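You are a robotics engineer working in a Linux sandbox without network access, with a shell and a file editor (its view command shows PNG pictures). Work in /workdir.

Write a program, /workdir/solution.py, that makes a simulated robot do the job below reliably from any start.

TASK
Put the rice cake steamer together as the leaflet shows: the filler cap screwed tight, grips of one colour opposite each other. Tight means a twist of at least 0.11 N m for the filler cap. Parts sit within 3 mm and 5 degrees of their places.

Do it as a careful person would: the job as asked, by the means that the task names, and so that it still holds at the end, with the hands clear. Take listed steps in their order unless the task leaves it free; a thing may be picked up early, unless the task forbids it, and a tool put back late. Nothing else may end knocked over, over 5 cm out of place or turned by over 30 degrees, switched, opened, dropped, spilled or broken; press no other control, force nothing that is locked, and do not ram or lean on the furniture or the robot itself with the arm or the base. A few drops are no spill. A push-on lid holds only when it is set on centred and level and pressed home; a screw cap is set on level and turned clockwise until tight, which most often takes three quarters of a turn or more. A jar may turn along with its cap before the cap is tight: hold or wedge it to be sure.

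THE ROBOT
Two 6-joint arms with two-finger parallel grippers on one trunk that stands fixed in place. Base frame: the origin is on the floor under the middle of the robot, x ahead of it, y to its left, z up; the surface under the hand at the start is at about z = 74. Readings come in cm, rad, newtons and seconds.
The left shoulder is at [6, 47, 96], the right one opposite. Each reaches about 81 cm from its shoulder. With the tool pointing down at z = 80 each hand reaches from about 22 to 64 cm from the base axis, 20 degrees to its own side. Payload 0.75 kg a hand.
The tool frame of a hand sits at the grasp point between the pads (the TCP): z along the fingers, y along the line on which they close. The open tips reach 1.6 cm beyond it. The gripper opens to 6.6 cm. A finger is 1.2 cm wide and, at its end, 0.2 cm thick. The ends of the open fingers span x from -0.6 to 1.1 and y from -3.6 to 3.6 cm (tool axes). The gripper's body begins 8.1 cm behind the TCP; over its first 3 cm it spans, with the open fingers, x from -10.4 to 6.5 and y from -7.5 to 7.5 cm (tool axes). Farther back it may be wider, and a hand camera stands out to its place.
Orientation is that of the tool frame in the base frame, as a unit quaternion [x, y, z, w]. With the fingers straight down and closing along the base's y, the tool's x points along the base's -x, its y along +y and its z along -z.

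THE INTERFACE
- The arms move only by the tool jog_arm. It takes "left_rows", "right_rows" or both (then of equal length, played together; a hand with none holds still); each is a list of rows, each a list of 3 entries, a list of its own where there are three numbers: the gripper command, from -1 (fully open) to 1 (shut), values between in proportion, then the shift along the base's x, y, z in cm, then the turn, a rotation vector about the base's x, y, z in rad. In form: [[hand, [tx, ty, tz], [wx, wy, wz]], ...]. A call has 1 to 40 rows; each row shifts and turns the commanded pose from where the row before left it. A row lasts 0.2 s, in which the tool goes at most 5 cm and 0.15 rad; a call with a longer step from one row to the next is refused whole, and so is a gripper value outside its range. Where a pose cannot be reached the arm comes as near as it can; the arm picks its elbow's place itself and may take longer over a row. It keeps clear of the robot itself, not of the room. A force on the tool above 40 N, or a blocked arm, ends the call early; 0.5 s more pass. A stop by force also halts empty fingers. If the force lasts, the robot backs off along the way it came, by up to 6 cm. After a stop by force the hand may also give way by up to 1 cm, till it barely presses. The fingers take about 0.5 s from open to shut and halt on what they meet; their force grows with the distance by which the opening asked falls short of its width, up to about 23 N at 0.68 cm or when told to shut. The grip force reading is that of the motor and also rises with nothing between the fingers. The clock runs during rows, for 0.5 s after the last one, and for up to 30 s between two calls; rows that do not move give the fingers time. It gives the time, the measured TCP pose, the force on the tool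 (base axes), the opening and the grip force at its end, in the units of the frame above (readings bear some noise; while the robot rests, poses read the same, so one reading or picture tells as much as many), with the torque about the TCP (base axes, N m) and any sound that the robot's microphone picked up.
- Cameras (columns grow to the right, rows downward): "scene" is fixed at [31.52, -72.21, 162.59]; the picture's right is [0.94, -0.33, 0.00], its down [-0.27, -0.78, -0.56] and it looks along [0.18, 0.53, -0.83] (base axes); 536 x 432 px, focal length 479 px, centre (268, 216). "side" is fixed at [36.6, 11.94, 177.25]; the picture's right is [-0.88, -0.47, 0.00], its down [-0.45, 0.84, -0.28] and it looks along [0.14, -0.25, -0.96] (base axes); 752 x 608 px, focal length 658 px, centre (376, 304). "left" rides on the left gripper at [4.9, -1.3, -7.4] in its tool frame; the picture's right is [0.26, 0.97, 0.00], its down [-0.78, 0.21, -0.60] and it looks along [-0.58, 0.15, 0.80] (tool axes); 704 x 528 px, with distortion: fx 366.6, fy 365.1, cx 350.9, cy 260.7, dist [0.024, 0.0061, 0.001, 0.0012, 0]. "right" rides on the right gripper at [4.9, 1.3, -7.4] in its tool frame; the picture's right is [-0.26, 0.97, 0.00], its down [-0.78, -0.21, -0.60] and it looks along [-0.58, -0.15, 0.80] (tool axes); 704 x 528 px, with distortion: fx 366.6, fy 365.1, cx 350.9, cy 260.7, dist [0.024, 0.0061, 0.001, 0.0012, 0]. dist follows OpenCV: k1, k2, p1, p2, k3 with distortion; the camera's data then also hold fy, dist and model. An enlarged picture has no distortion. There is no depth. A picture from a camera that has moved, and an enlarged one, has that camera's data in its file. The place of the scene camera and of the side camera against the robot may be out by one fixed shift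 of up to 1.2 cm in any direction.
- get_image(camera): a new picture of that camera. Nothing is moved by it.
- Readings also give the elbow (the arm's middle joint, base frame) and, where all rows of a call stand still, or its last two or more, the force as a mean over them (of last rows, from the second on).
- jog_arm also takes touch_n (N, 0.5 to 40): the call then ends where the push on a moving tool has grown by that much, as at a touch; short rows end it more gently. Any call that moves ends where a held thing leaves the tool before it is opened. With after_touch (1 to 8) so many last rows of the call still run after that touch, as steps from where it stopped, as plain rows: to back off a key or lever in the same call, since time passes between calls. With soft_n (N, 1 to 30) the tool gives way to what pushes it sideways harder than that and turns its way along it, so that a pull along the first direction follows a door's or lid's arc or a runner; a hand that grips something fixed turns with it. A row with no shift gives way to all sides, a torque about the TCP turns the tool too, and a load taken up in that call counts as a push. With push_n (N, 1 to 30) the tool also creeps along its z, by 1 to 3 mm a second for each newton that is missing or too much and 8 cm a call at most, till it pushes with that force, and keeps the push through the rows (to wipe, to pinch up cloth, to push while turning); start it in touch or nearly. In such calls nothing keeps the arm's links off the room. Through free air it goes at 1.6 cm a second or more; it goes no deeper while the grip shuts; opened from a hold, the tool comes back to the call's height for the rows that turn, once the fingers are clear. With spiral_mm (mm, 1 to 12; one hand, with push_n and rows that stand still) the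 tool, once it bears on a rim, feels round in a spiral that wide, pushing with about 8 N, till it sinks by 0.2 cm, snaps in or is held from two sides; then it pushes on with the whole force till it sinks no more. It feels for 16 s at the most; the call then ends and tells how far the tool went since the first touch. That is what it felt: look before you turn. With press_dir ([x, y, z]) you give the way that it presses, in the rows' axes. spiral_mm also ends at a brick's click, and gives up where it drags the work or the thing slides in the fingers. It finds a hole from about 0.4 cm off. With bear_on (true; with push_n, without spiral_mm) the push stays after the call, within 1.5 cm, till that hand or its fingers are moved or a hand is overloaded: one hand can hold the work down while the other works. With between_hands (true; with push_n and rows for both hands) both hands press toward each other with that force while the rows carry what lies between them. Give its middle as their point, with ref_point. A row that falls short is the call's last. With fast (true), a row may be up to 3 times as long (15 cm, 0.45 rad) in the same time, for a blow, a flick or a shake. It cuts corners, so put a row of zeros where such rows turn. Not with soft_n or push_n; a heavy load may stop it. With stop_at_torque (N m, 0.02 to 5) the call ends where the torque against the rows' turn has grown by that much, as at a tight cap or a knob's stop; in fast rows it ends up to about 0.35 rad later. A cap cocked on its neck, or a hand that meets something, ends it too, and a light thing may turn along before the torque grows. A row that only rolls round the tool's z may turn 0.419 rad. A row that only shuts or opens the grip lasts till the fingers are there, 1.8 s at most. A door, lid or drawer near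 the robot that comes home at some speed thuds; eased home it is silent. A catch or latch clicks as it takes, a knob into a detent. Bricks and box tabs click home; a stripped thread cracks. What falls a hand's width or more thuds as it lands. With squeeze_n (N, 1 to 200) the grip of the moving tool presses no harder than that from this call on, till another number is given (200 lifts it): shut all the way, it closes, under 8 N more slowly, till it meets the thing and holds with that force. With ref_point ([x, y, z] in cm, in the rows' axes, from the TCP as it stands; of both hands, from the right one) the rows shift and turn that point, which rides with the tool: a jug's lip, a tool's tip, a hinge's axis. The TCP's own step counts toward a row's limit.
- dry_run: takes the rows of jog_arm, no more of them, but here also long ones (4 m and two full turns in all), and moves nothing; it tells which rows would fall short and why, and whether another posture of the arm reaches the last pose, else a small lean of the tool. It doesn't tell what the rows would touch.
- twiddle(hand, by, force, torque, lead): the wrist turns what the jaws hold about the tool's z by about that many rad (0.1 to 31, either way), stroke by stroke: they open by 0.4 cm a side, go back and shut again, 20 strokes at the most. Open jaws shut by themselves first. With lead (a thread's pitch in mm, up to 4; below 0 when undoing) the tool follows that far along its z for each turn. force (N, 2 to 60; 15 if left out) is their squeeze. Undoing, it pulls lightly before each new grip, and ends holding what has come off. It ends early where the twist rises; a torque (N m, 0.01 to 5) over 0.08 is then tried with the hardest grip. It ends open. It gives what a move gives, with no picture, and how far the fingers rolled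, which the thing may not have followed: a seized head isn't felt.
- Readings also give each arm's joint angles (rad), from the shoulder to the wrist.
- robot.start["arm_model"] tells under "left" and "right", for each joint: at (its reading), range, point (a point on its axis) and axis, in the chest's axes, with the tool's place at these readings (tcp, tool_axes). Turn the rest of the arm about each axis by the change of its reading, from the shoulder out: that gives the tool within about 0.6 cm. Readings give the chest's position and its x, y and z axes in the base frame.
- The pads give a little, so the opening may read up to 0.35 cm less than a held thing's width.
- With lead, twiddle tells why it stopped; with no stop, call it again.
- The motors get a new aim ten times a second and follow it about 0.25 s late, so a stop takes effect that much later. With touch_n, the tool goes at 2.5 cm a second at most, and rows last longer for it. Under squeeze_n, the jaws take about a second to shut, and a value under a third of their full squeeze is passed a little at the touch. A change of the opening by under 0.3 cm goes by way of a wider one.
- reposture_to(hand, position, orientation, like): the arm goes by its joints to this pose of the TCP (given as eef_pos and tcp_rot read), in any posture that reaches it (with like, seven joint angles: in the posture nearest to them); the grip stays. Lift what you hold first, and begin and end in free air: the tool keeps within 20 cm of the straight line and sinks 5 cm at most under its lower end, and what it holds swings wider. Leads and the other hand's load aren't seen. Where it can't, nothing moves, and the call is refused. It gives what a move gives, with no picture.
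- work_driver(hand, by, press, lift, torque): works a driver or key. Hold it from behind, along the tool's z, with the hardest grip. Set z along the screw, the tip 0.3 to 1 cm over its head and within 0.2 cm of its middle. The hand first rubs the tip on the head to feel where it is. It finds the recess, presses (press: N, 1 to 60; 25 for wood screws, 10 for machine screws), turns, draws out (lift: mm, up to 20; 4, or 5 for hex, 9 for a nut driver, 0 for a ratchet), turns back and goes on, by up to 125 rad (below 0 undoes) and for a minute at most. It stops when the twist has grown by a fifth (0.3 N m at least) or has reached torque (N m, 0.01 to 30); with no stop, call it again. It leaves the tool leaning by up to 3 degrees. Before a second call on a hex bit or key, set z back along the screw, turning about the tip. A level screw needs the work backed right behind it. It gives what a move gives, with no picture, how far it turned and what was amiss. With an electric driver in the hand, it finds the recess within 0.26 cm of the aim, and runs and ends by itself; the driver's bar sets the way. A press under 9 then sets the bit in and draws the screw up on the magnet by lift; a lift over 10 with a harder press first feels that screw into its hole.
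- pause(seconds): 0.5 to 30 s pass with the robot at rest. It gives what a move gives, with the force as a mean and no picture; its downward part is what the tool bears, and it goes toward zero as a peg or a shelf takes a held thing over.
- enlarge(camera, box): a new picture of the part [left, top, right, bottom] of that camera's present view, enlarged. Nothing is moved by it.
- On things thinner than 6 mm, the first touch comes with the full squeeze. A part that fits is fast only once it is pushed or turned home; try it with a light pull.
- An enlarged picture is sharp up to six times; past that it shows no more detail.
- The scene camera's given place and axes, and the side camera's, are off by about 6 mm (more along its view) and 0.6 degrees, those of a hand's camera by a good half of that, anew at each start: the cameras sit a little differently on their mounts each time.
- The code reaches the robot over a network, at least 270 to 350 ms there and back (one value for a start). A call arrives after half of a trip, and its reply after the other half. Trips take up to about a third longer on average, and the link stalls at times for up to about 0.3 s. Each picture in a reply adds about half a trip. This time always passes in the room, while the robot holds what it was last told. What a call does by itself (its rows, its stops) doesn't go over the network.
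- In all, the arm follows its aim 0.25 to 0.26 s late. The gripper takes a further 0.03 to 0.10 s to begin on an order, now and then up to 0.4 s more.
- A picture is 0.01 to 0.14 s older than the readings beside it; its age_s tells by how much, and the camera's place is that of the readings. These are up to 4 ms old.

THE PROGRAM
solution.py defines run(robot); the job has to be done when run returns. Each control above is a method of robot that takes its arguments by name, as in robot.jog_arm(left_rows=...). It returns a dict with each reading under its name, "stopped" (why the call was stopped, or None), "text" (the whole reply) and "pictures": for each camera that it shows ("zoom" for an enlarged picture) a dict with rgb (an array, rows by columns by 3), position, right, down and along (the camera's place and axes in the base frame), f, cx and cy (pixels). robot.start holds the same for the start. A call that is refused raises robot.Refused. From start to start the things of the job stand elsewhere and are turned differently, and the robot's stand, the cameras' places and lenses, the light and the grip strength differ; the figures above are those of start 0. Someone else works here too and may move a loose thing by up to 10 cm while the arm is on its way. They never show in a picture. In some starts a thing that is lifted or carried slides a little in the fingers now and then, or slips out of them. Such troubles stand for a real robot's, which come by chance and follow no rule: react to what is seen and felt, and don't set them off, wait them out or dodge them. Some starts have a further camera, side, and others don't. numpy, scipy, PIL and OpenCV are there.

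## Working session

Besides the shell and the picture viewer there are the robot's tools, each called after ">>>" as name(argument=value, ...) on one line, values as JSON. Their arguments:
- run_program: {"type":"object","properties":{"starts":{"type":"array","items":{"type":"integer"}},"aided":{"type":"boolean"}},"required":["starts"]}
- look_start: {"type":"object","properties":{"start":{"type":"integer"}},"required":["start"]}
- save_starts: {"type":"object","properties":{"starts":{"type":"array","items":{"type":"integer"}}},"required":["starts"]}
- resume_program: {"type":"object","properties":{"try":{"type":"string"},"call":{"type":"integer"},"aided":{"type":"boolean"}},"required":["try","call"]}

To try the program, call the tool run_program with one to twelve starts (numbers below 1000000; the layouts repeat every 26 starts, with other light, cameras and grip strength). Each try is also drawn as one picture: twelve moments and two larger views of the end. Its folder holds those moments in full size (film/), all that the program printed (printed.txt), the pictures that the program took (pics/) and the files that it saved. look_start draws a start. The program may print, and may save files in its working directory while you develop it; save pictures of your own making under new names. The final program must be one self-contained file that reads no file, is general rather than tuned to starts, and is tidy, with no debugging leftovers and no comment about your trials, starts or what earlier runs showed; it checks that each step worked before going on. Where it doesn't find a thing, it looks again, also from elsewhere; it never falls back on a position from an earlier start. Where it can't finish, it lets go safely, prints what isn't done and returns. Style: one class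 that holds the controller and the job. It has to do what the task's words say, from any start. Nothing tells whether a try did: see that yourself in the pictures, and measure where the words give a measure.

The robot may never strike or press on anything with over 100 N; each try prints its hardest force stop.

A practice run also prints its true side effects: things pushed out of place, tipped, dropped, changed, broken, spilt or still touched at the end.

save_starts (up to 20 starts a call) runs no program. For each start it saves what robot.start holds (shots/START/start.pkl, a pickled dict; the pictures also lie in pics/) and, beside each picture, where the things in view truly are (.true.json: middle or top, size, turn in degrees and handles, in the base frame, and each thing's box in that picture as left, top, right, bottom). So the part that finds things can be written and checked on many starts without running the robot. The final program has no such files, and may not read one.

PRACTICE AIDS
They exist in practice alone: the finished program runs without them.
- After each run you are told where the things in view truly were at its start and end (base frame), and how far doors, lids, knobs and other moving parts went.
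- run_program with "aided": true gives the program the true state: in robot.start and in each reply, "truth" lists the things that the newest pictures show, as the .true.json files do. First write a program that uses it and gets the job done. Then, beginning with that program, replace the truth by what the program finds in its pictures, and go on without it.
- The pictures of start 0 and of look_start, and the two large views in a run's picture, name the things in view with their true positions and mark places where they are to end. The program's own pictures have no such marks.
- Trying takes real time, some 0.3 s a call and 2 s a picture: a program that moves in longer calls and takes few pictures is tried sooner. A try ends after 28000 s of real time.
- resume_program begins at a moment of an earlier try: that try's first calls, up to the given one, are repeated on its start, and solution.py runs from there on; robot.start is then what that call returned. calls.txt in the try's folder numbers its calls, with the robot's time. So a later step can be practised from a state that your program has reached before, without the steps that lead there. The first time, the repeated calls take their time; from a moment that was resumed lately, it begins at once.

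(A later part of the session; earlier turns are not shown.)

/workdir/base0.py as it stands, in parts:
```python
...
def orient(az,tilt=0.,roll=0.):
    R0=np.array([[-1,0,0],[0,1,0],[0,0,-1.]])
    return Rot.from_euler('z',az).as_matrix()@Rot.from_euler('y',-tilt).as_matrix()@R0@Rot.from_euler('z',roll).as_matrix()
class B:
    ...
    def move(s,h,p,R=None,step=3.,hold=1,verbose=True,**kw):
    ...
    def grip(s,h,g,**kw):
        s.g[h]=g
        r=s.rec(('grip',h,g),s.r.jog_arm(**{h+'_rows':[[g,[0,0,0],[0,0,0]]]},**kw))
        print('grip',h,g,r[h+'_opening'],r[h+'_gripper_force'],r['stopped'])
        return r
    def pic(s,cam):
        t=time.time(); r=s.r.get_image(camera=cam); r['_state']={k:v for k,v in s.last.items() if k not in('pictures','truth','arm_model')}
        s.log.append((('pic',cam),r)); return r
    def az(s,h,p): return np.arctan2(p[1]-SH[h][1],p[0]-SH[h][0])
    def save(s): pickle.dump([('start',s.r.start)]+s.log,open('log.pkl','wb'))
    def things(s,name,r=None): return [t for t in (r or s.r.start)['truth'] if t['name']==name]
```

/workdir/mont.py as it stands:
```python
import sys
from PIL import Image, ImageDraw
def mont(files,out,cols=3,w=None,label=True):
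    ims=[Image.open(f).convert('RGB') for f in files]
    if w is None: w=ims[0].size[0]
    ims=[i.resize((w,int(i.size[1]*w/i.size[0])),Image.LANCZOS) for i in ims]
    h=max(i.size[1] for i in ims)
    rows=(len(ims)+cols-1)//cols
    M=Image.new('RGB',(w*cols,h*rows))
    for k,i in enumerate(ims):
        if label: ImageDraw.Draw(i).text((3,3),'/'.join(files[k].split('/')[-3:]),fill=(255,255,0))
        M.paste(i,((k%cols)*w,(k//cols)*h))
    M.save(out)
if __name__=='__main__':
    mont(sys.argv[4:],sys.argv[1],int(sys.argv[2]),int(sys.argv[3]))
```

>>> run_program(starts=[0,3,4,5], aided=true)

```text
start 0: the program ran to its end; ended at 82 s after 50 calls; force stops 0; side effects: none; picture: runs/005_start0/film.png
truly, at the start (base frame, cm): steamer pot middle [65.7, -18.4, 78.2], turned 173.0 degrees; splash guard middle [75.0, -48.0, 75.3], turned 144.0 degrees; steamer lid middle [67.1, 6.5, 76.9], turned 4.0 degrees; rubber seal middle [41.0, -22.0, 74.6], turned -89.0 degrees; bamboo tube middle [44.5, -37.6, 81.2], turned -80.0 degrees; woven grip middle [44.6, -28.4, 76.7], turned -86.0 degrees; rubber seal middle [44.0, 9.9, 74.6], turned -147.0 degrees; bamboo tube middle [45.5, -43.5, 81.2], turned -80.0 degrees; woven grip middle [50.4, -1.0, 76.7], turned -93.0 degrees; rubber seal middle [43.5, -1.0, 74.6], turned 78.0 degrees; bamboo tube middle [46.5, -49.4, 81.2], turned -80.0 degrees; woven grip middle [55.2, 22.4, 76.7], turned 52.0 degrees; rubber seal middle [50.8, -24.0, 74.6], turned 10.0 degrees; bamboo tube middle [47.5, -55.3, 81.2], turned -80.0 degrees; woven grip middle [42.2, 21.7, 76.7], turned -77.0 degrees; filler cap middle [43.6, -13.8, 74.9], turned 135.0 degrees
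truly, at the end (base frame, cm): steamer pot middle [65.7, -18.4, 78.2], turned 173.0 degrees; splash guard middle [75.0, -48.0, 75.3], turned 144.0 degrees; steamer lid middle [67.1, 6.5, 76.9], turned 4.0 degrees; rubber seal middle [41.0, -22.0, 74.6], turned -89.0 degrees; bamboo tube middle [44.5, -37.6, 81.2], turned -80.0 degrees; woven grip middle [44.6, -28.4, 76.7], turned -86.0 degrees; rubber seal middle [44.0, 9.9, 74.6], turned -147.0 degrees; bamboo tube middle [45.5, -43.5, 81.2], turned -80.0 degrees; woven grip middle [50.4, -1.0, 76.7], turned -93.0 degrees; rubber seal middle [43.5, -1.0, 74.6], turned 78.0 degrees; bamboo tube middle [46.5, -49.4, 81.2], turned -80.0 degrees; woven grip middle [55.2, 22.4, 76.7], turned 52.0 degrees; rubber seal middle [50.8, -24.0, 74.6], turned 10.0 degrees; bamboo tube middle [47.5, -55.3, 81.2], turned -80.0 degrees; woven grip middle [42.2, 21.7, 76.7], turned -77.0 degrees; filler cap middle [43.6, -13.8, 74.9], turned 135.0 degrees
] err [-0.26  0.08  0.02] rot [ 1.17  0.8  -0.06] F [-9.8, 2.6, -2.1] T [-0.08, -0.03, -0.03] open 6.6 None [] t 26.4 2.9
move right [ 60.2  -33.78  96.  ] err [-0.15 -0.15 -0.14] rot [-0.91  0.13  0.15] F [-14.8, -3.4, -5.0] T [0.06, -0.14, 0.03] open 6.6 None [] t 31.5 4.4
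move right [ 59.79 -61.78  96.  ] err [-0.13  0.34 -0.17] rot [1.25 1.38 0.04] F [-15.2, 4.4, -4.5] T [0.0, -0.16, -0.02] open 6.6 None [] t 37.4 4.1
move right [ 51.   -47.65 100.  ] err [ 0.16 -0.12 -1.4 ] rot [ 0.73  1.36 -0.15] F [11.5, -0.8, 1.2] T [-0.08, 0.09, -0.01] open 6.6 None [] t 41.3 2.4
move right [ 30. -45. 108.] err [0.4  0.18 0.29] rot [ 0.68  0.26 -0.06] F [5.0, -1.3, 3.8] T [0.03, 0.04, 0.01] open 6.6 None [] t 44.4 2.3
move left [ 37.67  26.01 110.  ] err [0.05 0.   0.58] rot [-1.1   0.33  0.29] F [-6.9, 4.3, -4.9] T [-0.15, -0.18, -0.02] open 6.6 None [] t 46.8 2.7
move left [ 46.01  20.48 100.  ] err [-0.19  0.08  0.61] rot [-0.68  0.92  0.07] F [-7.9, 4.3, -1.4] T [0.06, 0.18, -0.01] open 6.6 None [] t 49.3 1.8
move left [49.34 18.27 92.  ] err [-0.32  0.12  0.54] rot [-0.65  1.03  0.07] F [-7.7, 5.3, -1.0] T [0.07, 0.18, 0.02] open 6.6 None [] t 51.4 1.7
move left [52.68 16.06 98.  ] err [-0.09 -0.08 -1.58] rot [ 0.33  2.24 -0.05] F [9.0, -6.2, 1.0] T [0.12, 0.17, 0.02] open 6.6 None [] t 53.5 1.3
move left [57.68 12.75 94.  ] err [-0.2   0.11  0.18] rot [-0.73  0.61 -0.26] F [-10.8, 7.5, -1.5] T [-0.18, -0.2, -0.02] open 6.6 None [] t 55.6 1.1
move left [59.35 11.64 91.  ] err [-0.21  0.18 -1.88] rot [ 0.58  2.39 -0.08] F [10.7, -6.3, 0.3] T [0.16, 0.16, -0.03] open 6.6 None [] t 57.5 1.2
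move left [62.68  9.43 92.  ] err [-0.31  0.17  0.01] rot [-0.66  0.87 -0.77] F [-12.7, 6.9, -1.3] T [-0.02, -0.08, 0.0] open 6.6 None [] t 59.4 1.1
move left [54.32 25.77 96.  ] err [-0.05 -0.22 -1.35] rot [-0.3   2.98  0.08] F [12.2, -5.4, 1.3] T [-0.09, -0.17, 0.03] open 6.6 None [] t 62.6 2.0
move left [44.37 10.77 96.  ] err [0.07 0.25 0.27] rot [ 0.    0.   -0.18] F [-7.5, 6.7, -2.6] T [-0.14, -0.06, 0.0] open 6.6 None [] t 66.8 3.2
move left [58.74 28.83 96.  ] err [-0.1  -0.27  0.4 ] rot [0.   1.97 0.31] F [-13.7, 3.4, -3.8] T [-0.1, -0.18, 0.01] open 6.6 None [] t 71.9 4.5
move left [43.27  5.5  96.  ] err [0.16 0.23 0.31] rot [ 0.29 -0.75 -0.19] F [-9.4, 10.9, -2.7] T [-0.07, -0.09, -0.03] open 6.6 None [] t 77.7 4.8
move left [ 43.51  22.14 100.  ] err [ 0.32 -0.33 -0.76] rot [-0.29  1.83  0.24] F [9.0, -5.0, 1.2] T [-0.18, -0.17, 0.03] open 6.6 None [] t 81.6 2.2

start 3: the program ran to its end; ended at 88 s after 50 calls; force stops 0; side effects: none; picture: runs/005_start3/film.png
truly, at the start (base frame, cm): steamer pot middle [58.1, -1.0, 78.2], turned 115.0 degrees; splash guard middle [54.9, -33.3, 75.3], turned 5.0 degrees; steamer lid middle [65.4, 39.4, 76.9], turned 76.0 degrees; rubber seal middle [34.3, -17.8, 74.6], turned 74.0 degrees; bamboo tube middle [38.9, -28.5, 81.2], turned -95.0 degrees; woven grip middle [34.9, 3.9, 76.7], turned 154.0 degrees; rubber seal middle [65.7, -19.2, 74.6], turned 79.0 degrees; bamboo tube middle [38.4, -34.5, 81.2], turned -95.0 degrees; woven grip middle [37.8, 11.9, 76.7], turned -122.0 degrees; rubber seal middle [47.1, -18.4, 74.6], turned 175.0 degrees; bamboo tube middle [37.8, -40.5, 81.2], turned -95.0 degrees; woven grip middle [48.7, 47.4, 76.7], turned -26.0 degrees; rubber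 seal middle [44.7, 27.4, 74.6], turned 112.0 degrees; bamboo tube middle [37.3, -46.5, 81.2], turned -95.0 degrees; woven grip middle [45.5, 20.8, 76.7], turned 41.0 degrees; filler cap middle [39.8, -3.2, 74.9], turned -36.0 degrees
truly, at the end (base frame, cm): steamer pot middle [58.1, -1.0, 78.2], turned 115.0 degrees; splash guard middle [54.9, -33.3, 75.3], turned 5.0 degrees; steamer lid middle [65.4, 39.4, 76.9], turned 76.0 degrees; rubber seal middle [34.3, -17.8, 74.6], turned 74.0 degrees; bamboo tube middle [38.9, -28.5, 81.2], turned -95.0 degrees; woven grip middle [34.9, 3.9, 76.7], turned 154.0 degrees; rubber seal middle [65.7, -19.2, 74.6], turned 79.0 degrees; bamboo tube middle [38.4, -34.5, 81.2], turned -95.0 degrees; woven grip middle [37.8, 11.9, 76.7], turned -122.0 degrees; rubber seal middle [47.1, -18.4, 74.6], turned 175.0 degrees; bamboo tube middle [37.8, -40.5, 81.2], turned -95.0 degrees; woven grip middle [48.7, 47.4, 76.7], turned -26.0 degrees; rubber seal middle [44.7, 27.4, 74.6], turned 112.0 degrees; bamboo tube middle [37.3, -46.5, 81.2], turned -95.0 degrees; woven grip middle [45.5, 20.8, 76.7], turned 41.0 degrees; filler cap middle [39.8, -3.2, 74.9], turned -36.0 degrees
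 0.01  0.03] rot [ 0.99  1.06 -0.01] F [-11.8, -0.6, -2.9] T [-0.04, -0.15, -0.02] open 6.6 None [] t 28.7 3.1
move right [ 54.22 -18.95  96.  ] err [-0.28 -0.2  -0.13] rot [-0.47 -0.13  0.18] F [-9.9, -6.0, -2.9] T [0.06, -0.04, 0.01] open 6.6 None [] t 33.9 5.3
move right [ 61.77 -45.91  96.  ] err [-0.42 -0.02 -0.02] rot [ 0.63  2.11 -0.1 ] F [-14.4, 0.7, -3.1] T [0.04, -0.21, 0.01] open 6.6 None [] t 40.3 3.8
move right [ 49.33 -34.86 100.  ] err [ 0.06 -0.15 -1.35] rot [0.3  1.98 0.11] F [10.6, 2.1, 0.0] T [-0.01, -0.14, -0.01] open 6.6 None [] t 44.6 2.5
move right [ 30. -45. 108.] err [ 0.16 -0.01 -0.01] rot [0.67 0.49 0.17] F [5.8, 0.8, 2.8] T [0.01, -0.17, 0.0] open 6.6 None [] t 48.1 2.2
move left [ 43.69  42.18 110.  ] err [-0.26  0.25  0.32] rot [-1.01  0.41  0.3 ] F [-8.4, 1.3, -5.9] T [-0.11, -0.16, 0.03] open 6.6 None [] t 50.2 2.4
move left [ 53.61  40.91 100.  ] err [-0.24  0.42  0.1 ] rot [-0.86  0.97  0.07] F [-10.1, 1.9, -2.3] T [-0.05, 0.12, 0.04] open 6.6 None [] t 52.8 1.9
move left [57.58 40.4  92.  ] err [-0.53  0.5   0.42] rot [-0.86  0.97  0.3 ] F [-12.2, 1.8, -1.3] T [-0.05, 0.21, 0.05] open 6.6 None [] t 55.1 1.7
move left [61.55 39.89 98.  ] err [-0.07  0.47 -1.58] rot [-0.51  2.39 -0.16] F [13.8, -0.9, 1.5] T [0.0, 0.15, -0.03] open 6.6 None [] t 57.3 1.5
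move left [67.5  39.13 94.  ] err [-0.54  0.51  0.12] rot [-0.76  0.67 -0.07] F [-16.2, 2.1, -3.5] T [-0.03, -0.16, -0.04] open 6.6 None [] t 59.6 1.2
move left [59.45 40.16 91.  ] err [-0.33  0.29 -0.98] rot [-0.41  2.29 -0.82] F [10.5, -0.5, -0.4] T [0.05, 0.19, -0.04] open 6.6 None [] t 61.9 1.5
move left [65.4 39.4 92. ] err [-0.34  0.4  -0.01] rot [-0.58  0.89 -0.6 ] F [-9.4, 1.0, 0.4] T [0.07, 0.0, -0.01] open 6.6 None [] t 64.2 1.4
move left [58.72 49.33 96.  ] err [-0.2  -0.02  0.08] rot [-1.13  1.4  -0.04] F [-14.7, -0.5, -3.8] T [-0.03, -0.19, 0.02] open 6.6 None [] t 67.5 2.0
move left [56.44 31.47 96.  ] err [-0.31  0.61 -0.51] rot [-0.06  0.58  0.1 ] F [-9.2, 3.4, -4.7] T [-0.05, -0.13, -0.06] open 6.6 None [] t 72.0 3.2
move left [61.34 54.03 96.  ] err [-0.43 -0.15  0.09] rot [-0.87  2.14  0.09] F [-18.7, -3.0, -4.7] T [0.03, -0.17, 0.0] open 6.6 None [] t 77.4 4.6
move left [57.79 26.26 96.  ] err [-0.18  0.47  0.01] rot [ 0.38  0.26 -0.14] F [-8.8, 3.6, -1.8] T [0.03, 0.08, -0.02] open 6.6 None [] t 83.4 4.6
move left [ 50.64  41.29 100.  ] err [ 0.07  0.1  -1.05] rot [-0.73  1.66  0.34] F [12.7, -1.6, 1.7] T [-0.04, -0.14, 0.02] open 6.6 None [] t 87.4 2.2

start 4: the program ran to its end; ended at 85 s after 50 calls; force stops 0; side effects: none; picture: runs/005_start4/film.png
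truly, at the start (base frame, cm): steamer pot middle [63.2, 7.7, 78.2], turned 149.0 degrees; splash guard middle [69.4, -19.8, 75.3], turned 2.0 degrees; steamer lid middle [65.3, 46.0, 76.9], turned -21.0 degrees; rubber seal middle [47.1, 42.1, 74.6], turned -126.0 degrees; bamboo tube middle [42.3, -18.1, 81.2], turned -89.0 degrees; woven grip middle [54.1, 28.9, 76.7], turned -98.0 degrees; rubber seal middle [45.5, 29.7, 74.6], turned 47.0 degrees; bamboo tube middle [42.4, -24.1, 81.2], turned -89.0 degrees; woven grip middle [40.0, 18.4, 76.7], turned 87.0 degrees; rubber seal middle [42.1, -0.6, 74.6], turned -86.0 degrees; bamboo tube middle [42.4, -30.1, 81.2], turned -89.0 degrees; woven grip middle [68.3, 27.3, 76.7], turned -10.0 degrees; rubber seal middle [41.9, -8.6, 74.6], turned -22.0 degrees; bamboo tube middle [42.5, -36.1, 81.2], turned -89.0 degrees; woven grip middle [48.6, 51.1, 76.7], turned 12.0 degrees; filler cap middle [52.6, -21.2, 74.9], turned -128.0 degrees
truly, at the end (base frame, cm): steamer pot middle [63.2, 7.7, 78.2], turned 149.0 degrees; splash guard middle [69.4, -19.8, 75.3], turned 2.0 degrees; steamer lid middle [65.3, 46.0, 76.9], turned -21.0 degrees; rubber seal middle [47.1, 42.1, 74.6], turned -126.0 degrees; bamboo tube middle [42.3, -18.1, 81.2], turned -89.0 degrees; woven grip middle [54.1, 28.9, 76.7], turned -98.0 degrees; rubber seal middle [45.5, 29.7, 74.6], turned 47.0 degrees; bamboo tube middle [42.4, -24.1, 81.2], turned -89.0 degrees; woven grip middle [40.0, 18.4, 76.7], turned 87.0 degrees; rubber seal middle [42.1, -0.6, 74.6], turned -86.0 degrees; bamboo tube middle [42.4, -30.1, 81.2], turned -89.0 degrees; woven grip middle [68.3, 27.3, 76.7], turned -10.0 degrees; rubber seal middle [41.9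, -8.6, 74.6], turned -22.0 degrees; bamboo tube middle [42.5, -36.1, 81.2], turned -89.0 degrees; woven grip middle [48.6, 51.1, 76.7], turned 12.0 degrees; filler cap middle [52.6, -21.2, 74.9], turned -128.0 degrees
0.08  0.16  0.54] rot [ 0.92  1.54 -0.39] F [-10.5, -2.3, -3.2] T [0.06, -0.2, -0.03] open 6.6 None [] t 26.6 2.6
move right [ 50.11 -12.84  96.  ] err [ 0.09 -0.11  0.51] rot [-0.25 -0.77  0.09] F [-12.0, -9.0, -3.9] T [0.18, -0.14, 0.01] open 6.6 None [] t 31.8 3.0
move right [ 61.15 -38.58  96.  ] err [-0.01  0.29  0.55] rot [0.34 1.98 0.12] F [-3.1, 0.1, 0.7] T [0.0, 0.02, -0.04] open 6.6 None [] t 37.9 4.3
move right [ 47.35 -29.26 100.  ] err [ 0.45  0.04 -0.82] rot [ 0.23  1.88 -0.34] F [11.4, 4.4, 0.9] T [-0.03, -0.24, 0.03] open 6.6 None [] t 42.0 2.6
move right [ 30. -45. 108.] err [0.46 0.11 0.67] rot [ 1.13  0.51 -0.18] F [5.9, 1.0, 3.0] T [-0.02, -0.23, -0.05] open 6.6 None [] t 45.4 2.8
move left [ 43.99  46.36 110.  ] err [ 0.01 -0.17  0.26] rot [-0.58 -0.34 -0.18] F [-6.9, -0.7, -4.0] T [-0.02, -0.23, -0.01] open 6.6 None [] t 47.4 2.3
move left [ 53.99  46.19 100.  ] err [-0.24  0.05  0.06] rot [-0.68  0.35  0.05] F [-9.2, 1.0, -2.3] T [-0.04, 0.2, -0.04] open 6.6 None [] t 50.0 1.9
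move left [57.99 46.12 92.  ] err [-0.41  0.09  0.11] rot [-0.68  0.35  0.05] F [-10.0, 1.0, -0.4] T [-0.02, 0.24, -0.05] open 6.6 None [] t 52.2 1.3
move left [61.99 46.06 98.  ] err [-0.06 -0.01 -2.05] rot [-0.74  2.51  0.02] F [9.7, -0.3, -0.2] T [-0.01, 0.17, 0.0] open 6.6 None [] t 54.4 1.7
move left [67.99 45.95 94.  ] err [-0.17  0.09 -0.18] rot [-0.76  0.08  0.02] F [-14.0, -0.7, -2.7] T [0.06, -0.2, 0.01] open 6.6 None [] t 56.6 1.4
move left [59.3 46.1 91. ] err [-0.4  -0.11 -1.79] rot [-0.7   1.99 -0.77] F [9.2, -0.6, -2.0] T [0.02, 0.22, -0.02] open 6.6 None [] t 59.0 1.4
move left [65.3 46.  92. ] err [-0.36  0.04 -0.18] rot [-0.56 -0.02 -0.29] F [-9.3, 0.3, -0.6] T [-0.02, -0.22, -0.01] open 6.6 None [] t 61.2 1.6
move left [58.14 55.12 96.  ] err [-0.1  -0.16  0.04] rot [-1.43  0.44  0.15] F [-12.3, -1.9, -3.8] T [-0.01, -0.24, 0.03] open 6.6 None [] t 64.5 3.1
move left [57.84 37.12 96.  ] err [-0.06  0.36 -0.87] rot [ 0.27  0.59 -0.07] F [-4.6, 1.0, -2.9] T [0.05, -0.1, 0.0] open 6.6 None [] t 68.8 3.4
move left [60.23 60.09 96.  ] err [ 0.02 -0.01  0.03] rot [-1.32  1.48  0.28] F [-10.9, -3.1, -3.5] T [-0.02, -0.18, -0.04] open 6.6 None [] t 74.2 3.7
move left [59.76 32.09 96.  ] err [0.01 0.5  0.01] rot [ 0.89 -0.04  0.27] F [-10.9, 3.3, -1.5] T [0.02, -0.06, -0.02] open 6.6 None [] t 80.1 3.9
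move left [ 50.99  46.24 100.  ] err [ 0.3   0.02 -1.42] rot [-0.62  1.37  0.33] F [8.0, -1.1, -1.2] T [0.01, -0.23, 0.05] open 6.6 None [] t 84.1 2.9

start 5: the program ran to its end; ended at 84 s after 50 calls; force stops 0; side effects: none; picture: runs/005_start5/film.png
truly, at the start (base frame, cm): steamer pot middle [57.6, -8.6, 78.2], turned -92.0 degrees; splash guard middle [59.1, -47.6, 75.3], turned -50.0 degrees; steamer lid middle [60.7, 16.0, 76.9], turned -169.0 degrees; rubber seal middle [41.3, -9.8, 74.6], turned 167.0 degrees; bamboo tube middle [41.4, -30.3, 81.2], turned -94.0 degrees; woven grip middle [40.8, 4.5, 76.7], turned -58.0 degrees; rubber seal middle [33.3, 6.5, 74.6], turned -142.0 degrees; bamboo tube middle [41.0, -36.3, 81.2], turned -94.0 degrees; woven grip middle [41.2, 23.7, 76.7], turned 108.0 degrees; rubber seal middle [33.7, -15.2, 74.6], turned -172.0 degrees; bamboo tube middle [40.5, -42.3, 81.2], turned -94.0 degrees; woven grip middle [51.5, 34.0, 76.7], turned -44.0 degrees; rubber seal middle [65.4, -30.5, 74.6], turned -65.0 degrees; bamboo tube middle [40.1, -48.2, 81.2], turned -94.0 degrees; woven grip middle [49.1, 41.2, 76.7], turned 52.0 degrees; filler cap middle [33.8, -21.9, 74.9], turned 143.0 degrees
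truly, at the end (base frame, cm): steamer pot middle [57.6, -8.6, 78.2], turned -92.0 degrees; splash guard middle [59.1, -47.6, 75.3], turned -50.0 degrees; steamer lid middle [60.7, 16.0, 76.9], turned -169.0 degrees; rubber seal middle [41.3, -9.8, 74.6], turned 167.0 degrees; bamboo tube middle [41.4, -30.3, 81.2], turned -94.0 degrees; woven grip middle [40.8, 4.5, 76.7], turned -58.0 degrees; rubber seal middle [33.3, 6.5, 74.6], turned -142.0 degrees; bamboo tube middle [41.0, -36.3, 81.2], turned -94.0 degrees; woven grip middle [41.2, 23.7, 76.7], turned 108.0 degrees; rubber seal middle [33.7, -15.2, 74.6], turned -172.0 degrees; bamboo tube middle [40.5, -42.3, 81.2], turned -94.0 degrees; woven grip middle [51.5, 34.0, 76.7], turned -44.0 degrees; rubber seal middle [65.4, -30.5, 74.6], turned -65.0 degrees; bamboo tube middle [40.1, -48.2, 81.2], turned -94.0 degrees; woven grip middle [49.1, 41.2, 76.7], turned 52.0 degrees; filler cap middle [33.8, -21.9, 74.9], turned 143.0 degrees
.  ] err [-0.23  0.27 -0.14] rot [ 0.78  0.54 -0.24] F [-12.2, 1.7, -1.8] T [-0.02, -0.07, 0.0] open 6.6 None [] t 27.2 3.3
move right [ 60.15 -33.61  96.  ] err [-0.12  0.01 -0.17] rot [-0.77  0.31  0.29] F [-15.3, -4.2, -4.4] T [0.06, -0.16, 0.01] open 6.6 None [] t 32.4 3.8
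move right [ 59.84 -61.61  96.  ] err [ 0.02  0.45 -0.21] rot [0.95 1.02 0.02] F [-14.9, 4.2, -3.0] T [-0.01, -0.2, 0.01] open 6.6 None [] t 38.3 3.5
move right [ 51.   -47.51 100.  ] err [ 0.32  0.25 -1.5 ] rot [0.2  1.82 0.17] F [12.5, -0.3, 1.5] T [-0.05, 0.07, -0.03] open 6.6 None [] t 42.1 2.8
move right [ 30. -45. 108.] err [0.54 0.17 0.  ] rot [ 0.21  0.58 -0.18] F [5.8, 0.8, 2.3] T [0.0, -0.15, 0.01] open 6.6 None [] t 45.4 2.3
move left [ 39.06  28.26 110.  ] err [-0.15  0.11  0.54] rot [-0.85  0.82  0.47] F [-6.5, 4.3, -5.7] T [-0.04, -0.2, -0.01] open 6.6 None [] t 47.8 2.5
move left [ 47.76  23.33 100.  ] err [-0.28  0.22  0.54] rot [-0.68  1.01  0.22] F [-8.7, 5.2, -2.7] T [0.06, 0.15, 0.01] open 6.6 None [] t 50.3 1.7
move left [51.24 21.36 92.  ] err [-0.39  0.32  0.38] rot [-0.65  1.12  0.11] F [-9.1, 4.8, -1.5] T [0.08, 0.18, 0.01] open 6.6 None [] t 52.5 1.7
move left [54.72 19.39 98.  ] err [-0.06  0.04 -1.46] rot [ 0.15  2.58 -0.22] F [11.2, -6.3, 1.9] T [0.1, 0.15, -0.02] open 6.6 None [] t 54.6 1.3
move left [59.94 16.43 94.  ] err [-0.29  0.24  0.12] rot [-0.64  1.22 -0.51] F [-12.0, 6.1, -2.3] T [-0.03, -0.09, -0.01] open 6.6 None [] t 56.8 1.7
move left [55.48 18.96 91.  ] err [-0.33  0.11 -1.47] rot [ 0.31  2.62 -0.44] F [8.5, -5.8, -0.9] T [0.12, 0.19, 0.01] open 6.6 None [] t 58.7 1.2
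move left [60.7 16.  92. ] err [-0.37  0.2   0.01] rot [-0.67  1.08 -0.66] F [-10.0, 5.0, -0.5] T [-0.08, -0.19, 0.02] open 6.6 None [] t 60.9 1.7
move left [55.68 29.19 96.  ] err [-0.31 -0.    0.33] rot [-0.7   1.77  0.09] F [-12.3, 4.0, -2.8] T [-0.03, -0.18, 0.0] open 6.6 None [] t 64.1 2.1
move left [46.8  13.53 96.  ] err [-0.18  0.37 -0.6 ] rot [0.26 0.83 0.08] F [-3.2, 2.6, -2.1] T [0.09, 0.0, -0.01] open 6.6 None [] t 68.4 3.5
move left [59.88 32.56 96.  ] err [-0.1   0.11  0.2 ] rot [0.09 2.52 0.17] F [-14.3, 4.3, -2.6] T [0.0, -0.15, 0.04] open 6.6 None [] t 73.5 4.1
move left [46.08  8.2  96.  ] err [-0.06  0.22  0.27] rot [ 0.18 -0.42 -0.08] F [-11.0, 10.3, -4.1] T [-0.14, -0.06, -0.02] open 6.6 None [] t 79.4 3.6
move left [ 45.15  24.81 100.  ] err [ 0.15 -0.26 -0.82] rot [-0.16  2.02  0.53] F [10.0, -6.3, 1.4] T [-0.11, -0.15, 0.0] open 6.6 None [] t 83.4 2.4
```

```bash
cd /workdir; ls -la --time-style=full-iso runs/; R=$(ls -d runs/* | tail -1); echo $R; python3 mont.py tmp/a.png 4 400 $(ls $R/pics/*_right.png | tail -12) $(ls $R/pics/*_left.png | tail -12)
```

```text
total 36
drwxr-xr-x 9 agent agent 4096 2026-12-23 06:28:33.659496681 +0000 .
drwxr-xr-x 7 agent agent 4096 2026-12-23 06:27:53.102618832 +0000 ..
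drwxr-xr-x 4 agent agent 4096 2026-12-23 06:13:21.687537636 +0000 001_start0
drwxr-xr-x 4 agent agent 4096 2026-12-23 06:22:12.727513788 +0000 003_start1
drwxr-xr-x 4 agent agent 4096 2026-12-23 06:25:16.267505545 +0000 004_start2
drwxr-xr-x 4 agent agent 4096 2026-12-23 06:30:23.419491751 +0000 005_start0
drwxr-xr-x 4 agent agent 4096 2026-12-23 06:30:23.327491756 +0000 005_start3
drwxr-xr-x 4 agent agent 4096 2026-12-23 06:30:26.603491608 +0000 005_start4
drwxr-xr-x 4 agent agent 4096 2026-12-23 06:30:23.855491732 +0000 005_start5
runs/005_start5
```

View /workdir/tmp/a.png

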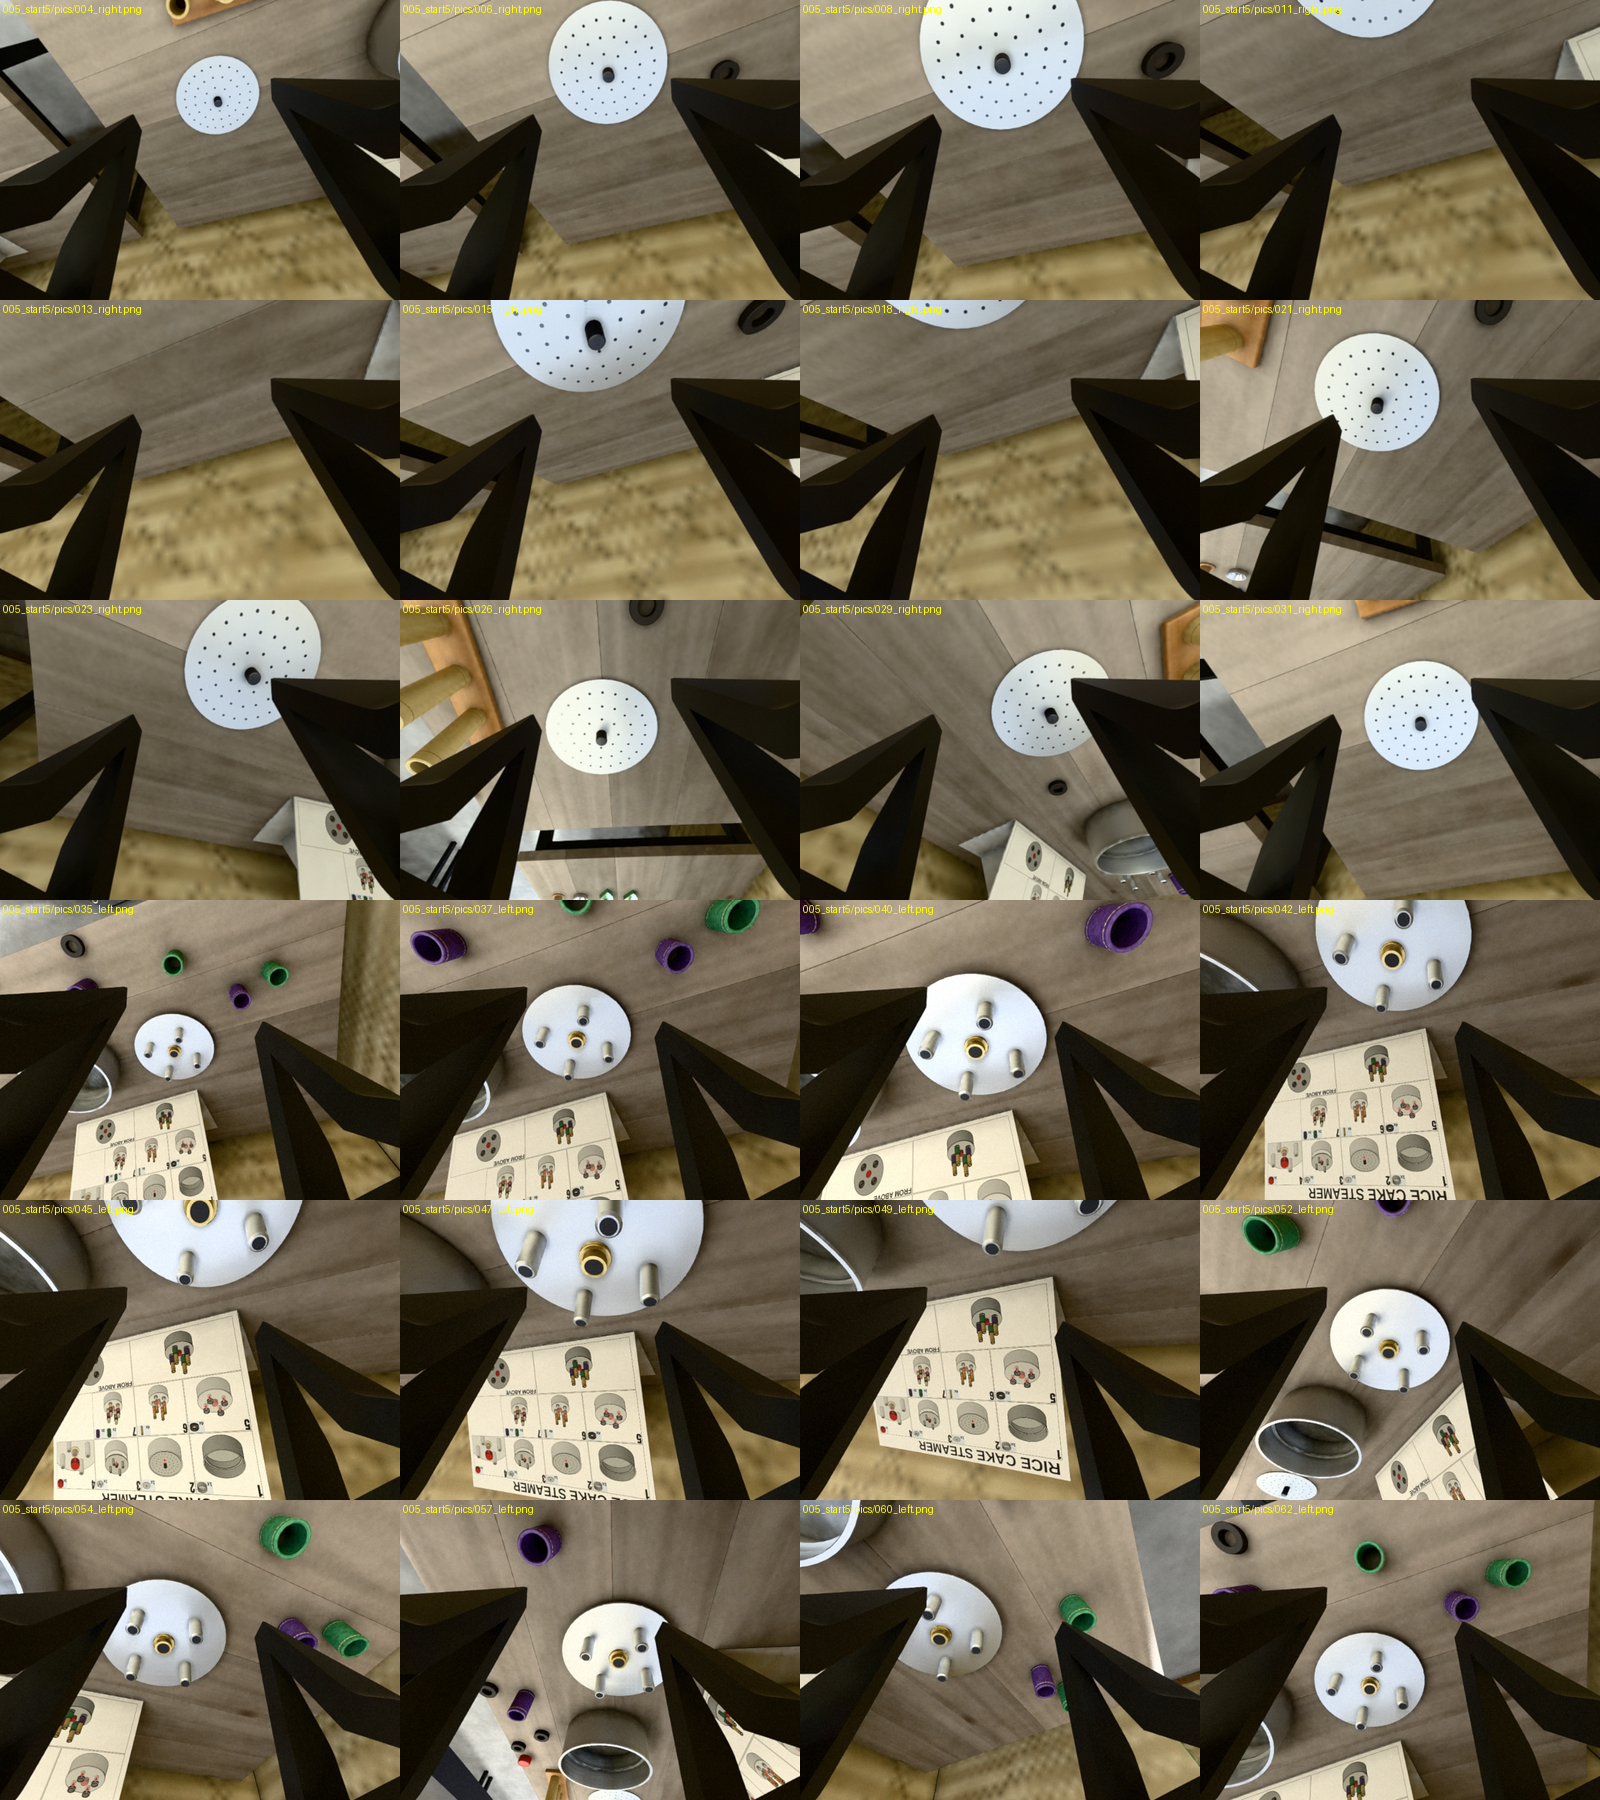

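```bash
cd /workdir; cat > kin0.py <<'EOF'
import numpy as np, pickle, glob
from scipy.spatial.transform import Rotation as Rot
np.set_printoptions(precision=2, suppress=True, linewidth=200)
J=[0,1,3,4,5,6]
class Kin:
    def __init__(s,m,chest=np.array([0,0,96.])):
        s.q0=np.array(m['at'])[J]; s.pt=np.array(m['point'])[J]+chest; s.ax=np.array(m['axis'])[J]; s.ax/=np.linalg.norm(s.ax,axis=1)[:,None]
        s.tcp=np.array(m['tcp'])+chest; s.R=Rot.from_matrix(np.array(m['tool_axes']).T).as_matrix()
    def fk(s,q,jac=False):
        R=np.eye(3); t=np.zeros(3); A=[];P=[]
        for i in range(6):
            A.append(R@s.ax[i]); P.append(R@s.pt[i]+t)
            Ri=Rot.from_rotvec(s.ax[i]*(q[i]-s.q0[i])).as_matrix()
            t=t+R@(s.pt[i]-Ri@s.pt[i]); R=R@Ri
        p=R@s.tcp+t; Rt=R@s.R
        if jac:
            A=np.array(A);P=np.array(P)
            return p,Rt,np.vstack([np.cross(A,p-P).T,A.T])
        return p,Rt
    def ik(s,p,R,q):
        q=q.copy()
        for _ in range(30):
            pp,RR,Jm=s.fk(q,True)
            e=np.r_[p-pp,Rot.from_matrix(R@RR.T).as_rotvec()]
            q+=np.linalg.solve(Jm,e)
            if np.abs(e).max()<1e-6: break
        return q
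EOF
cat > an1.py <<'EOF'
from kin0 import *
for run in ['runs/003_start1','runs/005_start0','runs/005_start4']:
    L=pickle.load(open(run+'/log.pkl','rb')); st=L[0][1]
    K={h:Kin(st['arm_model'][h]) for h in('left','right')}
    prev={h:np.array(st[h+'_joint angles'])[J] for h in K}
    print(run)
    for tag,r in L[1:]:
        if tag[0]!='move': continue
        _,h,p,R=tag; q=np.array(r[h+'_joint angles'])[J]
        pf,Rf=K[h].fk(q); qc=K[h].ik(p,R,q)
        if h=='right' : print(h[0],'fk-read',pf-r[h+'_eef_pos'],'q',q,'dq',np.round((qc-prev[h])*1000).astype(int),'q-qc',np.round((q-qc)*1000).astype(int))
        prev[h]=qc
EOF
python3 an1.py | awk 'NR<8 || NR>24'
```

```text
runs/003_start1
r fk-read [-0.04 -0.01 -0.01] q [ 0.51  0.3   1.2   0.01  1.65 -0.  ] dq [-196  185 -286    0   90 -708] q-qc [ -3 -10  12  10   1  -2]
r fk-read [ 0.01 -0.03  0.01] q [ 0.51  0.53  1.07  0.01  1.55 -0.01] dq [   3  232 -137    0  -95    0] q-qc [ -7 -17  27  10  -3  -4]
r fk-read [ 0.04 -0.05  0.04] q [ 0.47  0.75  0.88  0.01  1.52 -0.01] dq [ -45  220 -189    0  -32    0] q-qc [ -3 -15  24  12  -2  -6]
r fk-read [ 0.02  0.02 -0.01] q [ 0.47  0.43  1.73  0.01  1.01 -0.01] dq [   4 -352  867    0 -516    0] q-qc [-8 19  1 12  5 -9]
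r fk-read [0.02 0.02 0.07] q [ 0.47  0.49  1.77  0.01  0.87 -0.01] dq [   0   97   35    0 -132    0] q-qc [ -8 -19  10  12  -1 -11]
r fk-read [-0.02 -0.02 -0.02] q [ 0.47  0.49  1.77  0.01  0.87 -0.01] dq [-1  2 -4  0  2 -1] q-qc [ -7 -17  15  12  -3 -10]
r fk-read [ 0.02 -0.    0.02] q [ 0.48  0.5   1.77  0.01  0.87 -0.01] dq [-2 -1  2  0 -1 -2] q-qc [ -6 -11  19  14  -4 -14]
r fk-read [ 0.01 -0.    0.02] q [ 0.48  0.5   1.77  0.01  0.87 -0.01] dq [-2 -1  2  0 -1 -2] q-qc [ -4 -10  17  14  -3 -12]
r fk-read [-0.01  0.04  0.02] q [ 0.48  0.5   1.77  0.01  0.87 -0.01] dq [-2 -1  2  0 -1 -2] q-qc [ -2  -8  15  14  -2 -10]
r fk-read [ 0.03 -0.03  0.02] q [ 0.48  0.5   1.77  0.01  0.87 -0.01] dq [-2 -1  2  0 -1 -2] q-qc [-2 -7 12 14 -1 -8]
r fk-read [0.03 0.04 0.03] q [ 0.48  0.5   1.77  0.01  0.87 -0.01] dq [-2 -1  2  0 -1 -2] q-qc [ -2  -6  10  14   0 -10]
r fk-read [-0.03  0.01 -0.  ] q [ 0.47  0.5   1.77  0.01  0.87 -0.01] dq [-2 -1  2  0 -1 -2] q-qc [-1 -5 10 14  1 -8]
r fk-read [-0.02 -0.01  0.03] q [ 0.47  0.5   1.77  0.01  0.87 -0.01] dq [ 0 -4 -1  0  5  0] q-qc [-3 -1 11 14 -4 -9]
r fk-read [0.02 0.02 0.02] q [ 0.47  0.5   1.77  0.01  0.87 -0.01] dq [ 0 -4 -1  0  5  0] q-qc [-3  3 12 14 -8 -9]
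r fk-read [ 0.04 -0.01  0.03] q [ 0.47  0.5   1.77  0.01  0.88 -0.01] dq [ 0 -4 -1  0  5  0] q-qc [ -5   8  13  14  -7 -11]
r fk-read [-0.03 -0.04  0.  ] q [ 0.47  0.5   1.77  0.01  0.89 -0.01] dq [ 0 -4 -1  0  5  0] q-qc [ -5  12  15  14  -5 -11]
r fk-read [-0.   -0.02  0.01] q [ 0.47  0.5   1.77  0.01  0.89 -0.01] dq [ 0 -4 -1  0  5  0] q-qc [ -5  16  15  14  -3 -11]
r fk-read [ 0.05 -0.01  0.03] q [ 0.47  0.5   1.77  0.01  0.9  -0.01] dq [ 0 -4 -1  0  5  0] q-qc [ -5  17  16  14  -6 -11]
r fk-read [ 0.   -0.03  0.01] q [ 0.47  0.5   1.77  0.01  0.9  -0.01] dq [ 0  4  1  0 -5  0] q-qc [ -5  13  15  14   2 -11]
r fk-read [-0.02 -0.02 -0.04] q [ 0.47  0.5   1.77  0.01  0.9  -0.01] dq [ 0  4  1  0 -5  0] q-qc [ -5   9  14  14   3 -11]
r fk-read [-0.01 -0.02 -0.03] q [ 0.47  0.5   1.77  0.01  0.89 -0.01] dq [ 0  4  1  0 -5  0] q-qc [ -5   5  13  14   3 -11]
r fk-read [0.01 0.01 0.03] q [ 0.47  0.5   1.77  0.01  0.88 -0.01] dq [ 0  4  1  0 -5  0] q-qc [ -5  -2  12  14  -1 -11]
r fk-read [0.02 0.   0.01] q [ 0.47  0.5   1.77  0.01  0.88 -0.01] dq [ 0  4  1  0 -5  0] q-qc [ -5  -6  12  14  -1 -11]
r fk-read [0.02 0.01 0.02] q [ 0.47  0.5   1.77  0.01  0.87 -0.01] dq [ 0  4  1  0 -5  0] q-qc [ -5 -10  11  14   2 -11]
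r fk-read [-0.02  0.02 -0.  ] q [ 0.47  0.3   1.58  0.01  1.29 -0.01] dq [   0 -232 -189    0  421    0] q-qc [-3 25  8 12  2 -8]
r fk-read [ 0.02 -0.01 -0.01] q [ 0.23  0.25  1.75  0.01  1.17 -0.25] dq [-237  -51  181    0 -130 -237] q-qc [-5 22 -2 12  6 -9]
runs/005_start0
r fk-read [ 0.05  0.01 -0.04] q [-0.02  0.08  1.34  0.01  1.72 -0.01] dq [-706   13  -93   -3   69 -692] q-qc [-6 -2  4 10  0 -9]
r fk-read [-0.   -0.   -0.04] q [-0.02  0.43  1.16  0.01  1.56 -0.01] dq [   0  353 -176    0 -177    0] q-qc [-4  1 -5 12 17 -6]
r fk-read [ 0.05 -0.    0.03] q [-0.02  0.61  1.13  0.01  1.41 -0.01] dq [   0  192  -54    0 -138    0] q-qc [ -4 -13  22  12   3  -8]
r fk-read [ 0.   -0.01 -0.03] q [-0.02  0.52  1.18  0.02  1.13 -0.01] dq [   0 -138   74    0 -285    0] q-qc [-6 30  2 16  6 -9]
r fk-read [-0.01 -0.03  0.01] q [-0.02  0.76  0.85  0.01  1.2  -0.01] dq [   0  284 -362    0   79    0] q-qc [ -4 -12  29  14  -7  -6]
r fk-read [ 0.03 -0.04  0.02] q [-0.02  0.72  1.12  0.02  0.81 -0.02] dq [   0  -74  286    0 -386    0] q-qc [ -4  27  19  19  -7 -15]
r fk-read [0.   0.03 0.07] q [-0.02  0.85  0.84  0.02  0.85 -0.01] dq [   0  166 -310    0   57    0] q-qc [ -2 -15  41  19 -19 -13]
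r fk-read [-0.01  0.04  0.03] q [ 0.15  0.67  0.95 -0.01  1.54  0.89] dq [ 171 -219  146    1  683  900] q-qc [ -3  26  12  -8 -18  -9]
r fk-read [ 0.03 -0.01  0.07] q [-0.19  0.65  0.93  0.02  1.58 -0.91] dq [ -343     0     0    -1     0 -1800] q-qc [ -6   4 -11  18  23  -5]
r fk-read [-0.03  0.07 -0.03] q [ 0.24  0.81  0.64 -0.01  1.7   1.57] dq [ 425  179 -325    1  146 2470] q-qc [  4  -8  21 -13  -8  -2]
r fk-read [-0.01  0.03 -0.04] q [-0.27  0.85  0.57  0.01  1.75 -1.57] dq [ -507     0    -1    -2     0 -3140] q-qc [  1  28 -46  13  48   2]
r fk-read [ 0.01 -0.06  0.02] q [-0.02  0.48  1.14  0.01  1.72 -0.01] dq [ 254 -370  526    1   20 1570] q-qc [-8 29  2 10 -6 -6]
r fk-read [0.01 0.   0.  ] q [ 0.08 -0.37  1.87  0.01  1.65 -0.  ] dq [  98 -841  753    0  -86    0] q-qc [ -4  16 -23  12   9  -2]
runs/005_start4
r fk-read [-0.01 -0.04 -0.01] q [ 0.4   0.12  1.31  0.02  1.75 -0.01] dq [-560 -504  485    0    3 -964] q-qc [ -9  34 -25  17  25  -4]
r fk-read [ 0.02 -0.08  0.04] q [ 0.39  0.43  1.15  0.02  1.57 -0.01] dq [   0  353 -176    0 -177    0] q-qc [-11  -5  -9  17  27  -6]
r fk-read [ 0.05 -0.05  0.06] q [ 0.39  0.61  1.11  0.02  1.43 -0.01] dq [   0  192  -54    0 -138    0] q-qc [-11 -12   1  17  24  -8]
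r fk-read [-0.04  0.01 -0.02] q [ 0.4   0.52  1.16  0.02  1.15 -0.02] dq [   0 -138   74    0 -285    0] q-qc [ -9  34 -17  24  26 -15]
r fk-read [-0.01  0.02  0.04] q [ 0.4   0.76  0.83  0.02  1.21 -0.01] dq [   0  284 -362    0   79    0] q-qc [ -9 -11   8  24   7 -13]
r fk-read [-0.03 -0.03 -0.11] q [ 0.4   0.73  1.11  0.03  0.83 -0.03] dq [   0  -75  287    0 -387    0] q-qc [ -9  33   1  28  13 -27]
r fk-read [-0.04  0.04  0.04] q [ 0.4   0.85  0.82  0.03  0.87 -0.03] dq [   0  167 -311    0   57    0] q-qc [ -7 -17  24  28  -1 -25]
r fk-read [-0.03 -0.02 -0.04] q [0.57 0.68 0.93 0.   1.56 0.89] dq [ 171 -219  146    1  683  900] q-qc [ -5  33 -12  -1   2  -7]
r fk-read [-0.01 -0.01 -0.01] q [ 0.23  0.67  0.89  0.02  1.61 -0.9 ] dq [ -342     1    -1    -1     0 -1800] q-qc [ -5  20 -53  22  56   2]
r fk-read [0.08 0.   0.03] q [ 0.66  0.82  0.6  -0.01  1.71  1.57] dq [ 425  178 -323    1  145 2470] q-qc [  1   0 -17 -13  10  -2]
r fk-read [-0.02 -0.07 -0.07] q [ 0.15  0.9   0.45  0.01  1.82 -1.57] dq [ -507     1    -2    -2     1 -3140] q-qc [   0   77 -163   11  121    4]
r fk-read [-0.04  0.03  0.01] q [ 0.4   0.49  1.1   0.02  1.75 -0.01] dq [ 253 -370  526    1   20 1570] q-qc [ -9  41 -36  16  24  -4]
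r fk-read [-0.01  0.03  0.01] q [ 0.07 -0.37  1.85  0.02  1.66 -0.01] dq [-322 -841  753    0  -86    0] q-qc [-13  21 -40  21  25  -8]
```

```bash
cd /workdir; cat > vis0.py <<'EOF'
import numpy as np, cv2, json, pickle
from scipy import ndimage, optimize
from scipy.spatial.transform import Rotation as Rot
from PIL import Image
np.set_printoptions(precision=2, suppress=True, linewidth=200)
class View:
    def __init__(s,p):
        s.rgb=np.asarray(p['rgb']); s.C=np.array(p['position'],float)
        s.R=Rot.from_matrix(np.array([p['right'],p['down'],p['along']]).T).as_matrix()
        s.f=np.array([p['f'],p.get('fy',p['f'])]); s.c=np.array([p['cx'],p['cy']])-.5; s.d=np.array(p.get('dist',np.zeros(5)),float)
    def project(s,P,R=None,C=None):
        X=(np.asarray(P)-(s.C if C is None else C))@(s.R if R is None else R); x=X[...,0]/X[...,2]; y=X[...,1]/X[...,2]
        k1,k2,p1,p2,k3=s.d; r2=x*x+y*y; k=1+r2*(k1+r2*(k2+r2*k3))
        return np.stack([x*k+2*p1*x*y+p2*(r2+2*x*x),y*k+p1*(r2+2*y*y)+2*p2*x*y],-1)*s.f+s.c
    def ray(s,uv):
        uv=np.asarray(uv,float); K=np.array([[s.f[0],0,s.c[0]],[0,s.f[1],s.c[1]],[0,0,1]])
        x=cv2.undistortPoints(uv.reshape(-1,1,2),K,s.d).reshape(-1,2)
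        return (np.c_[x,np.ones(len(x))]@s.R.T).reshape(uv.shape[:-1]+(3,))
    def onplane(s,uv,z):
        d=s.ray(uv); return s.C+d*((z-s.C[2])/d[...,2:])
    def rect(s,c,z,half,n=600):
        g=np.linspace(-half,half,n); X,Y=np.meshgrid(g,-g)
        uv=s.project(np.stack([X+c[0],Y+c[1],X*0+z],-1)).astype(np.float32)
        return cv2.remap(s.rgb,uv[...,0],uv[...,1],cv2.INTER_CUBIC)
def loadpic(path):
    p=json.load(open(path.replace('.png','.json'))); p['rgb']=np.array(Image.open(path).convert('RGB')); return p
EOF
cat > e4.py <<'EOF'
def run(robot):
    b=B(robot)
    def shot(h,name,p,tilt,half):
        pass
    import io,contextlib
    with contextlib.redirect_stdout(io.StringIO()):
      try:
        def zoom(cam,c,half):
            p=b.lastpic[cam]; X=np.array(c)-p['position']; x=X@p['right'];y=X@p['down'];z=X@p['along']
            u=p['cx']+p['f']*x/z; v=p['cy']+p['f']*y/z; w=p['f']*half/z; H,W=p['rgb'].shape[:2]
            box=[int(max(0,u-w*1.3)),int(max(0,v-w)),int(min(W,u+w*1.3)),int(min(H,v+w))]
            r=robot.enlarge(camera=cam,box=box); b.log.append((('zoom',cam),r))
        b.lastpic={}
        for h,name,i,tilt,back,z,half in (('right','steamer pot',0,0,11,92,12),('right','splash guard',0,20,14,84,11),('right','bamboo tube',0,0,4,93,8),('right','rubber seal',0,0,2,84,3.5),('right','filler cap',0,0,2,84,3.5),
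               ('left','steamer lid',0,10,13,86,11),('left','steamer lid',0,35,6,84,4),('left','woven grip',2,0,3,86,5),('left','woven grip',3,30,4,85,5)):
            c=np.array(b.things(name)[i]['centre']); a=b.az(h,c); u=np.array([np.cos(a),np.sin(a),0])
            p=c-u*back; p[2]=98; b.move(h,[*b.cmd[h][0][:2],98]); b.move(h,p,orient(a,np.radians(tilt))); p[2]=z; b.move(h,p)
            r=b.pic(h); b.lastpic[h]=r['pictures'][h]; zoom(h,c,half)
        b.move('left',[35,35,100]); b.move('right',[*b.cmd['right'][0][:2],100]); b.move('right',[50,-10,100],orient(0,0,0))
        for g in (-1,0,1):
            b.grip('right',g)
            for cam in ('scene','side'):
                b.lastpic[cam]=robot.start['pictures'][cam]; zoom(cam,[50,-10,107],15)
        b.move('right',[50,-10,100],orient(0,0,np.pi/2)); b.grip('right',-1)
        for cam in ('scene','side'): zoom(cam,[50,-10,107],15)
      finally: b.save()
EOF
cat base0.py e4.py > solution.py
```

```text
(no output)
```

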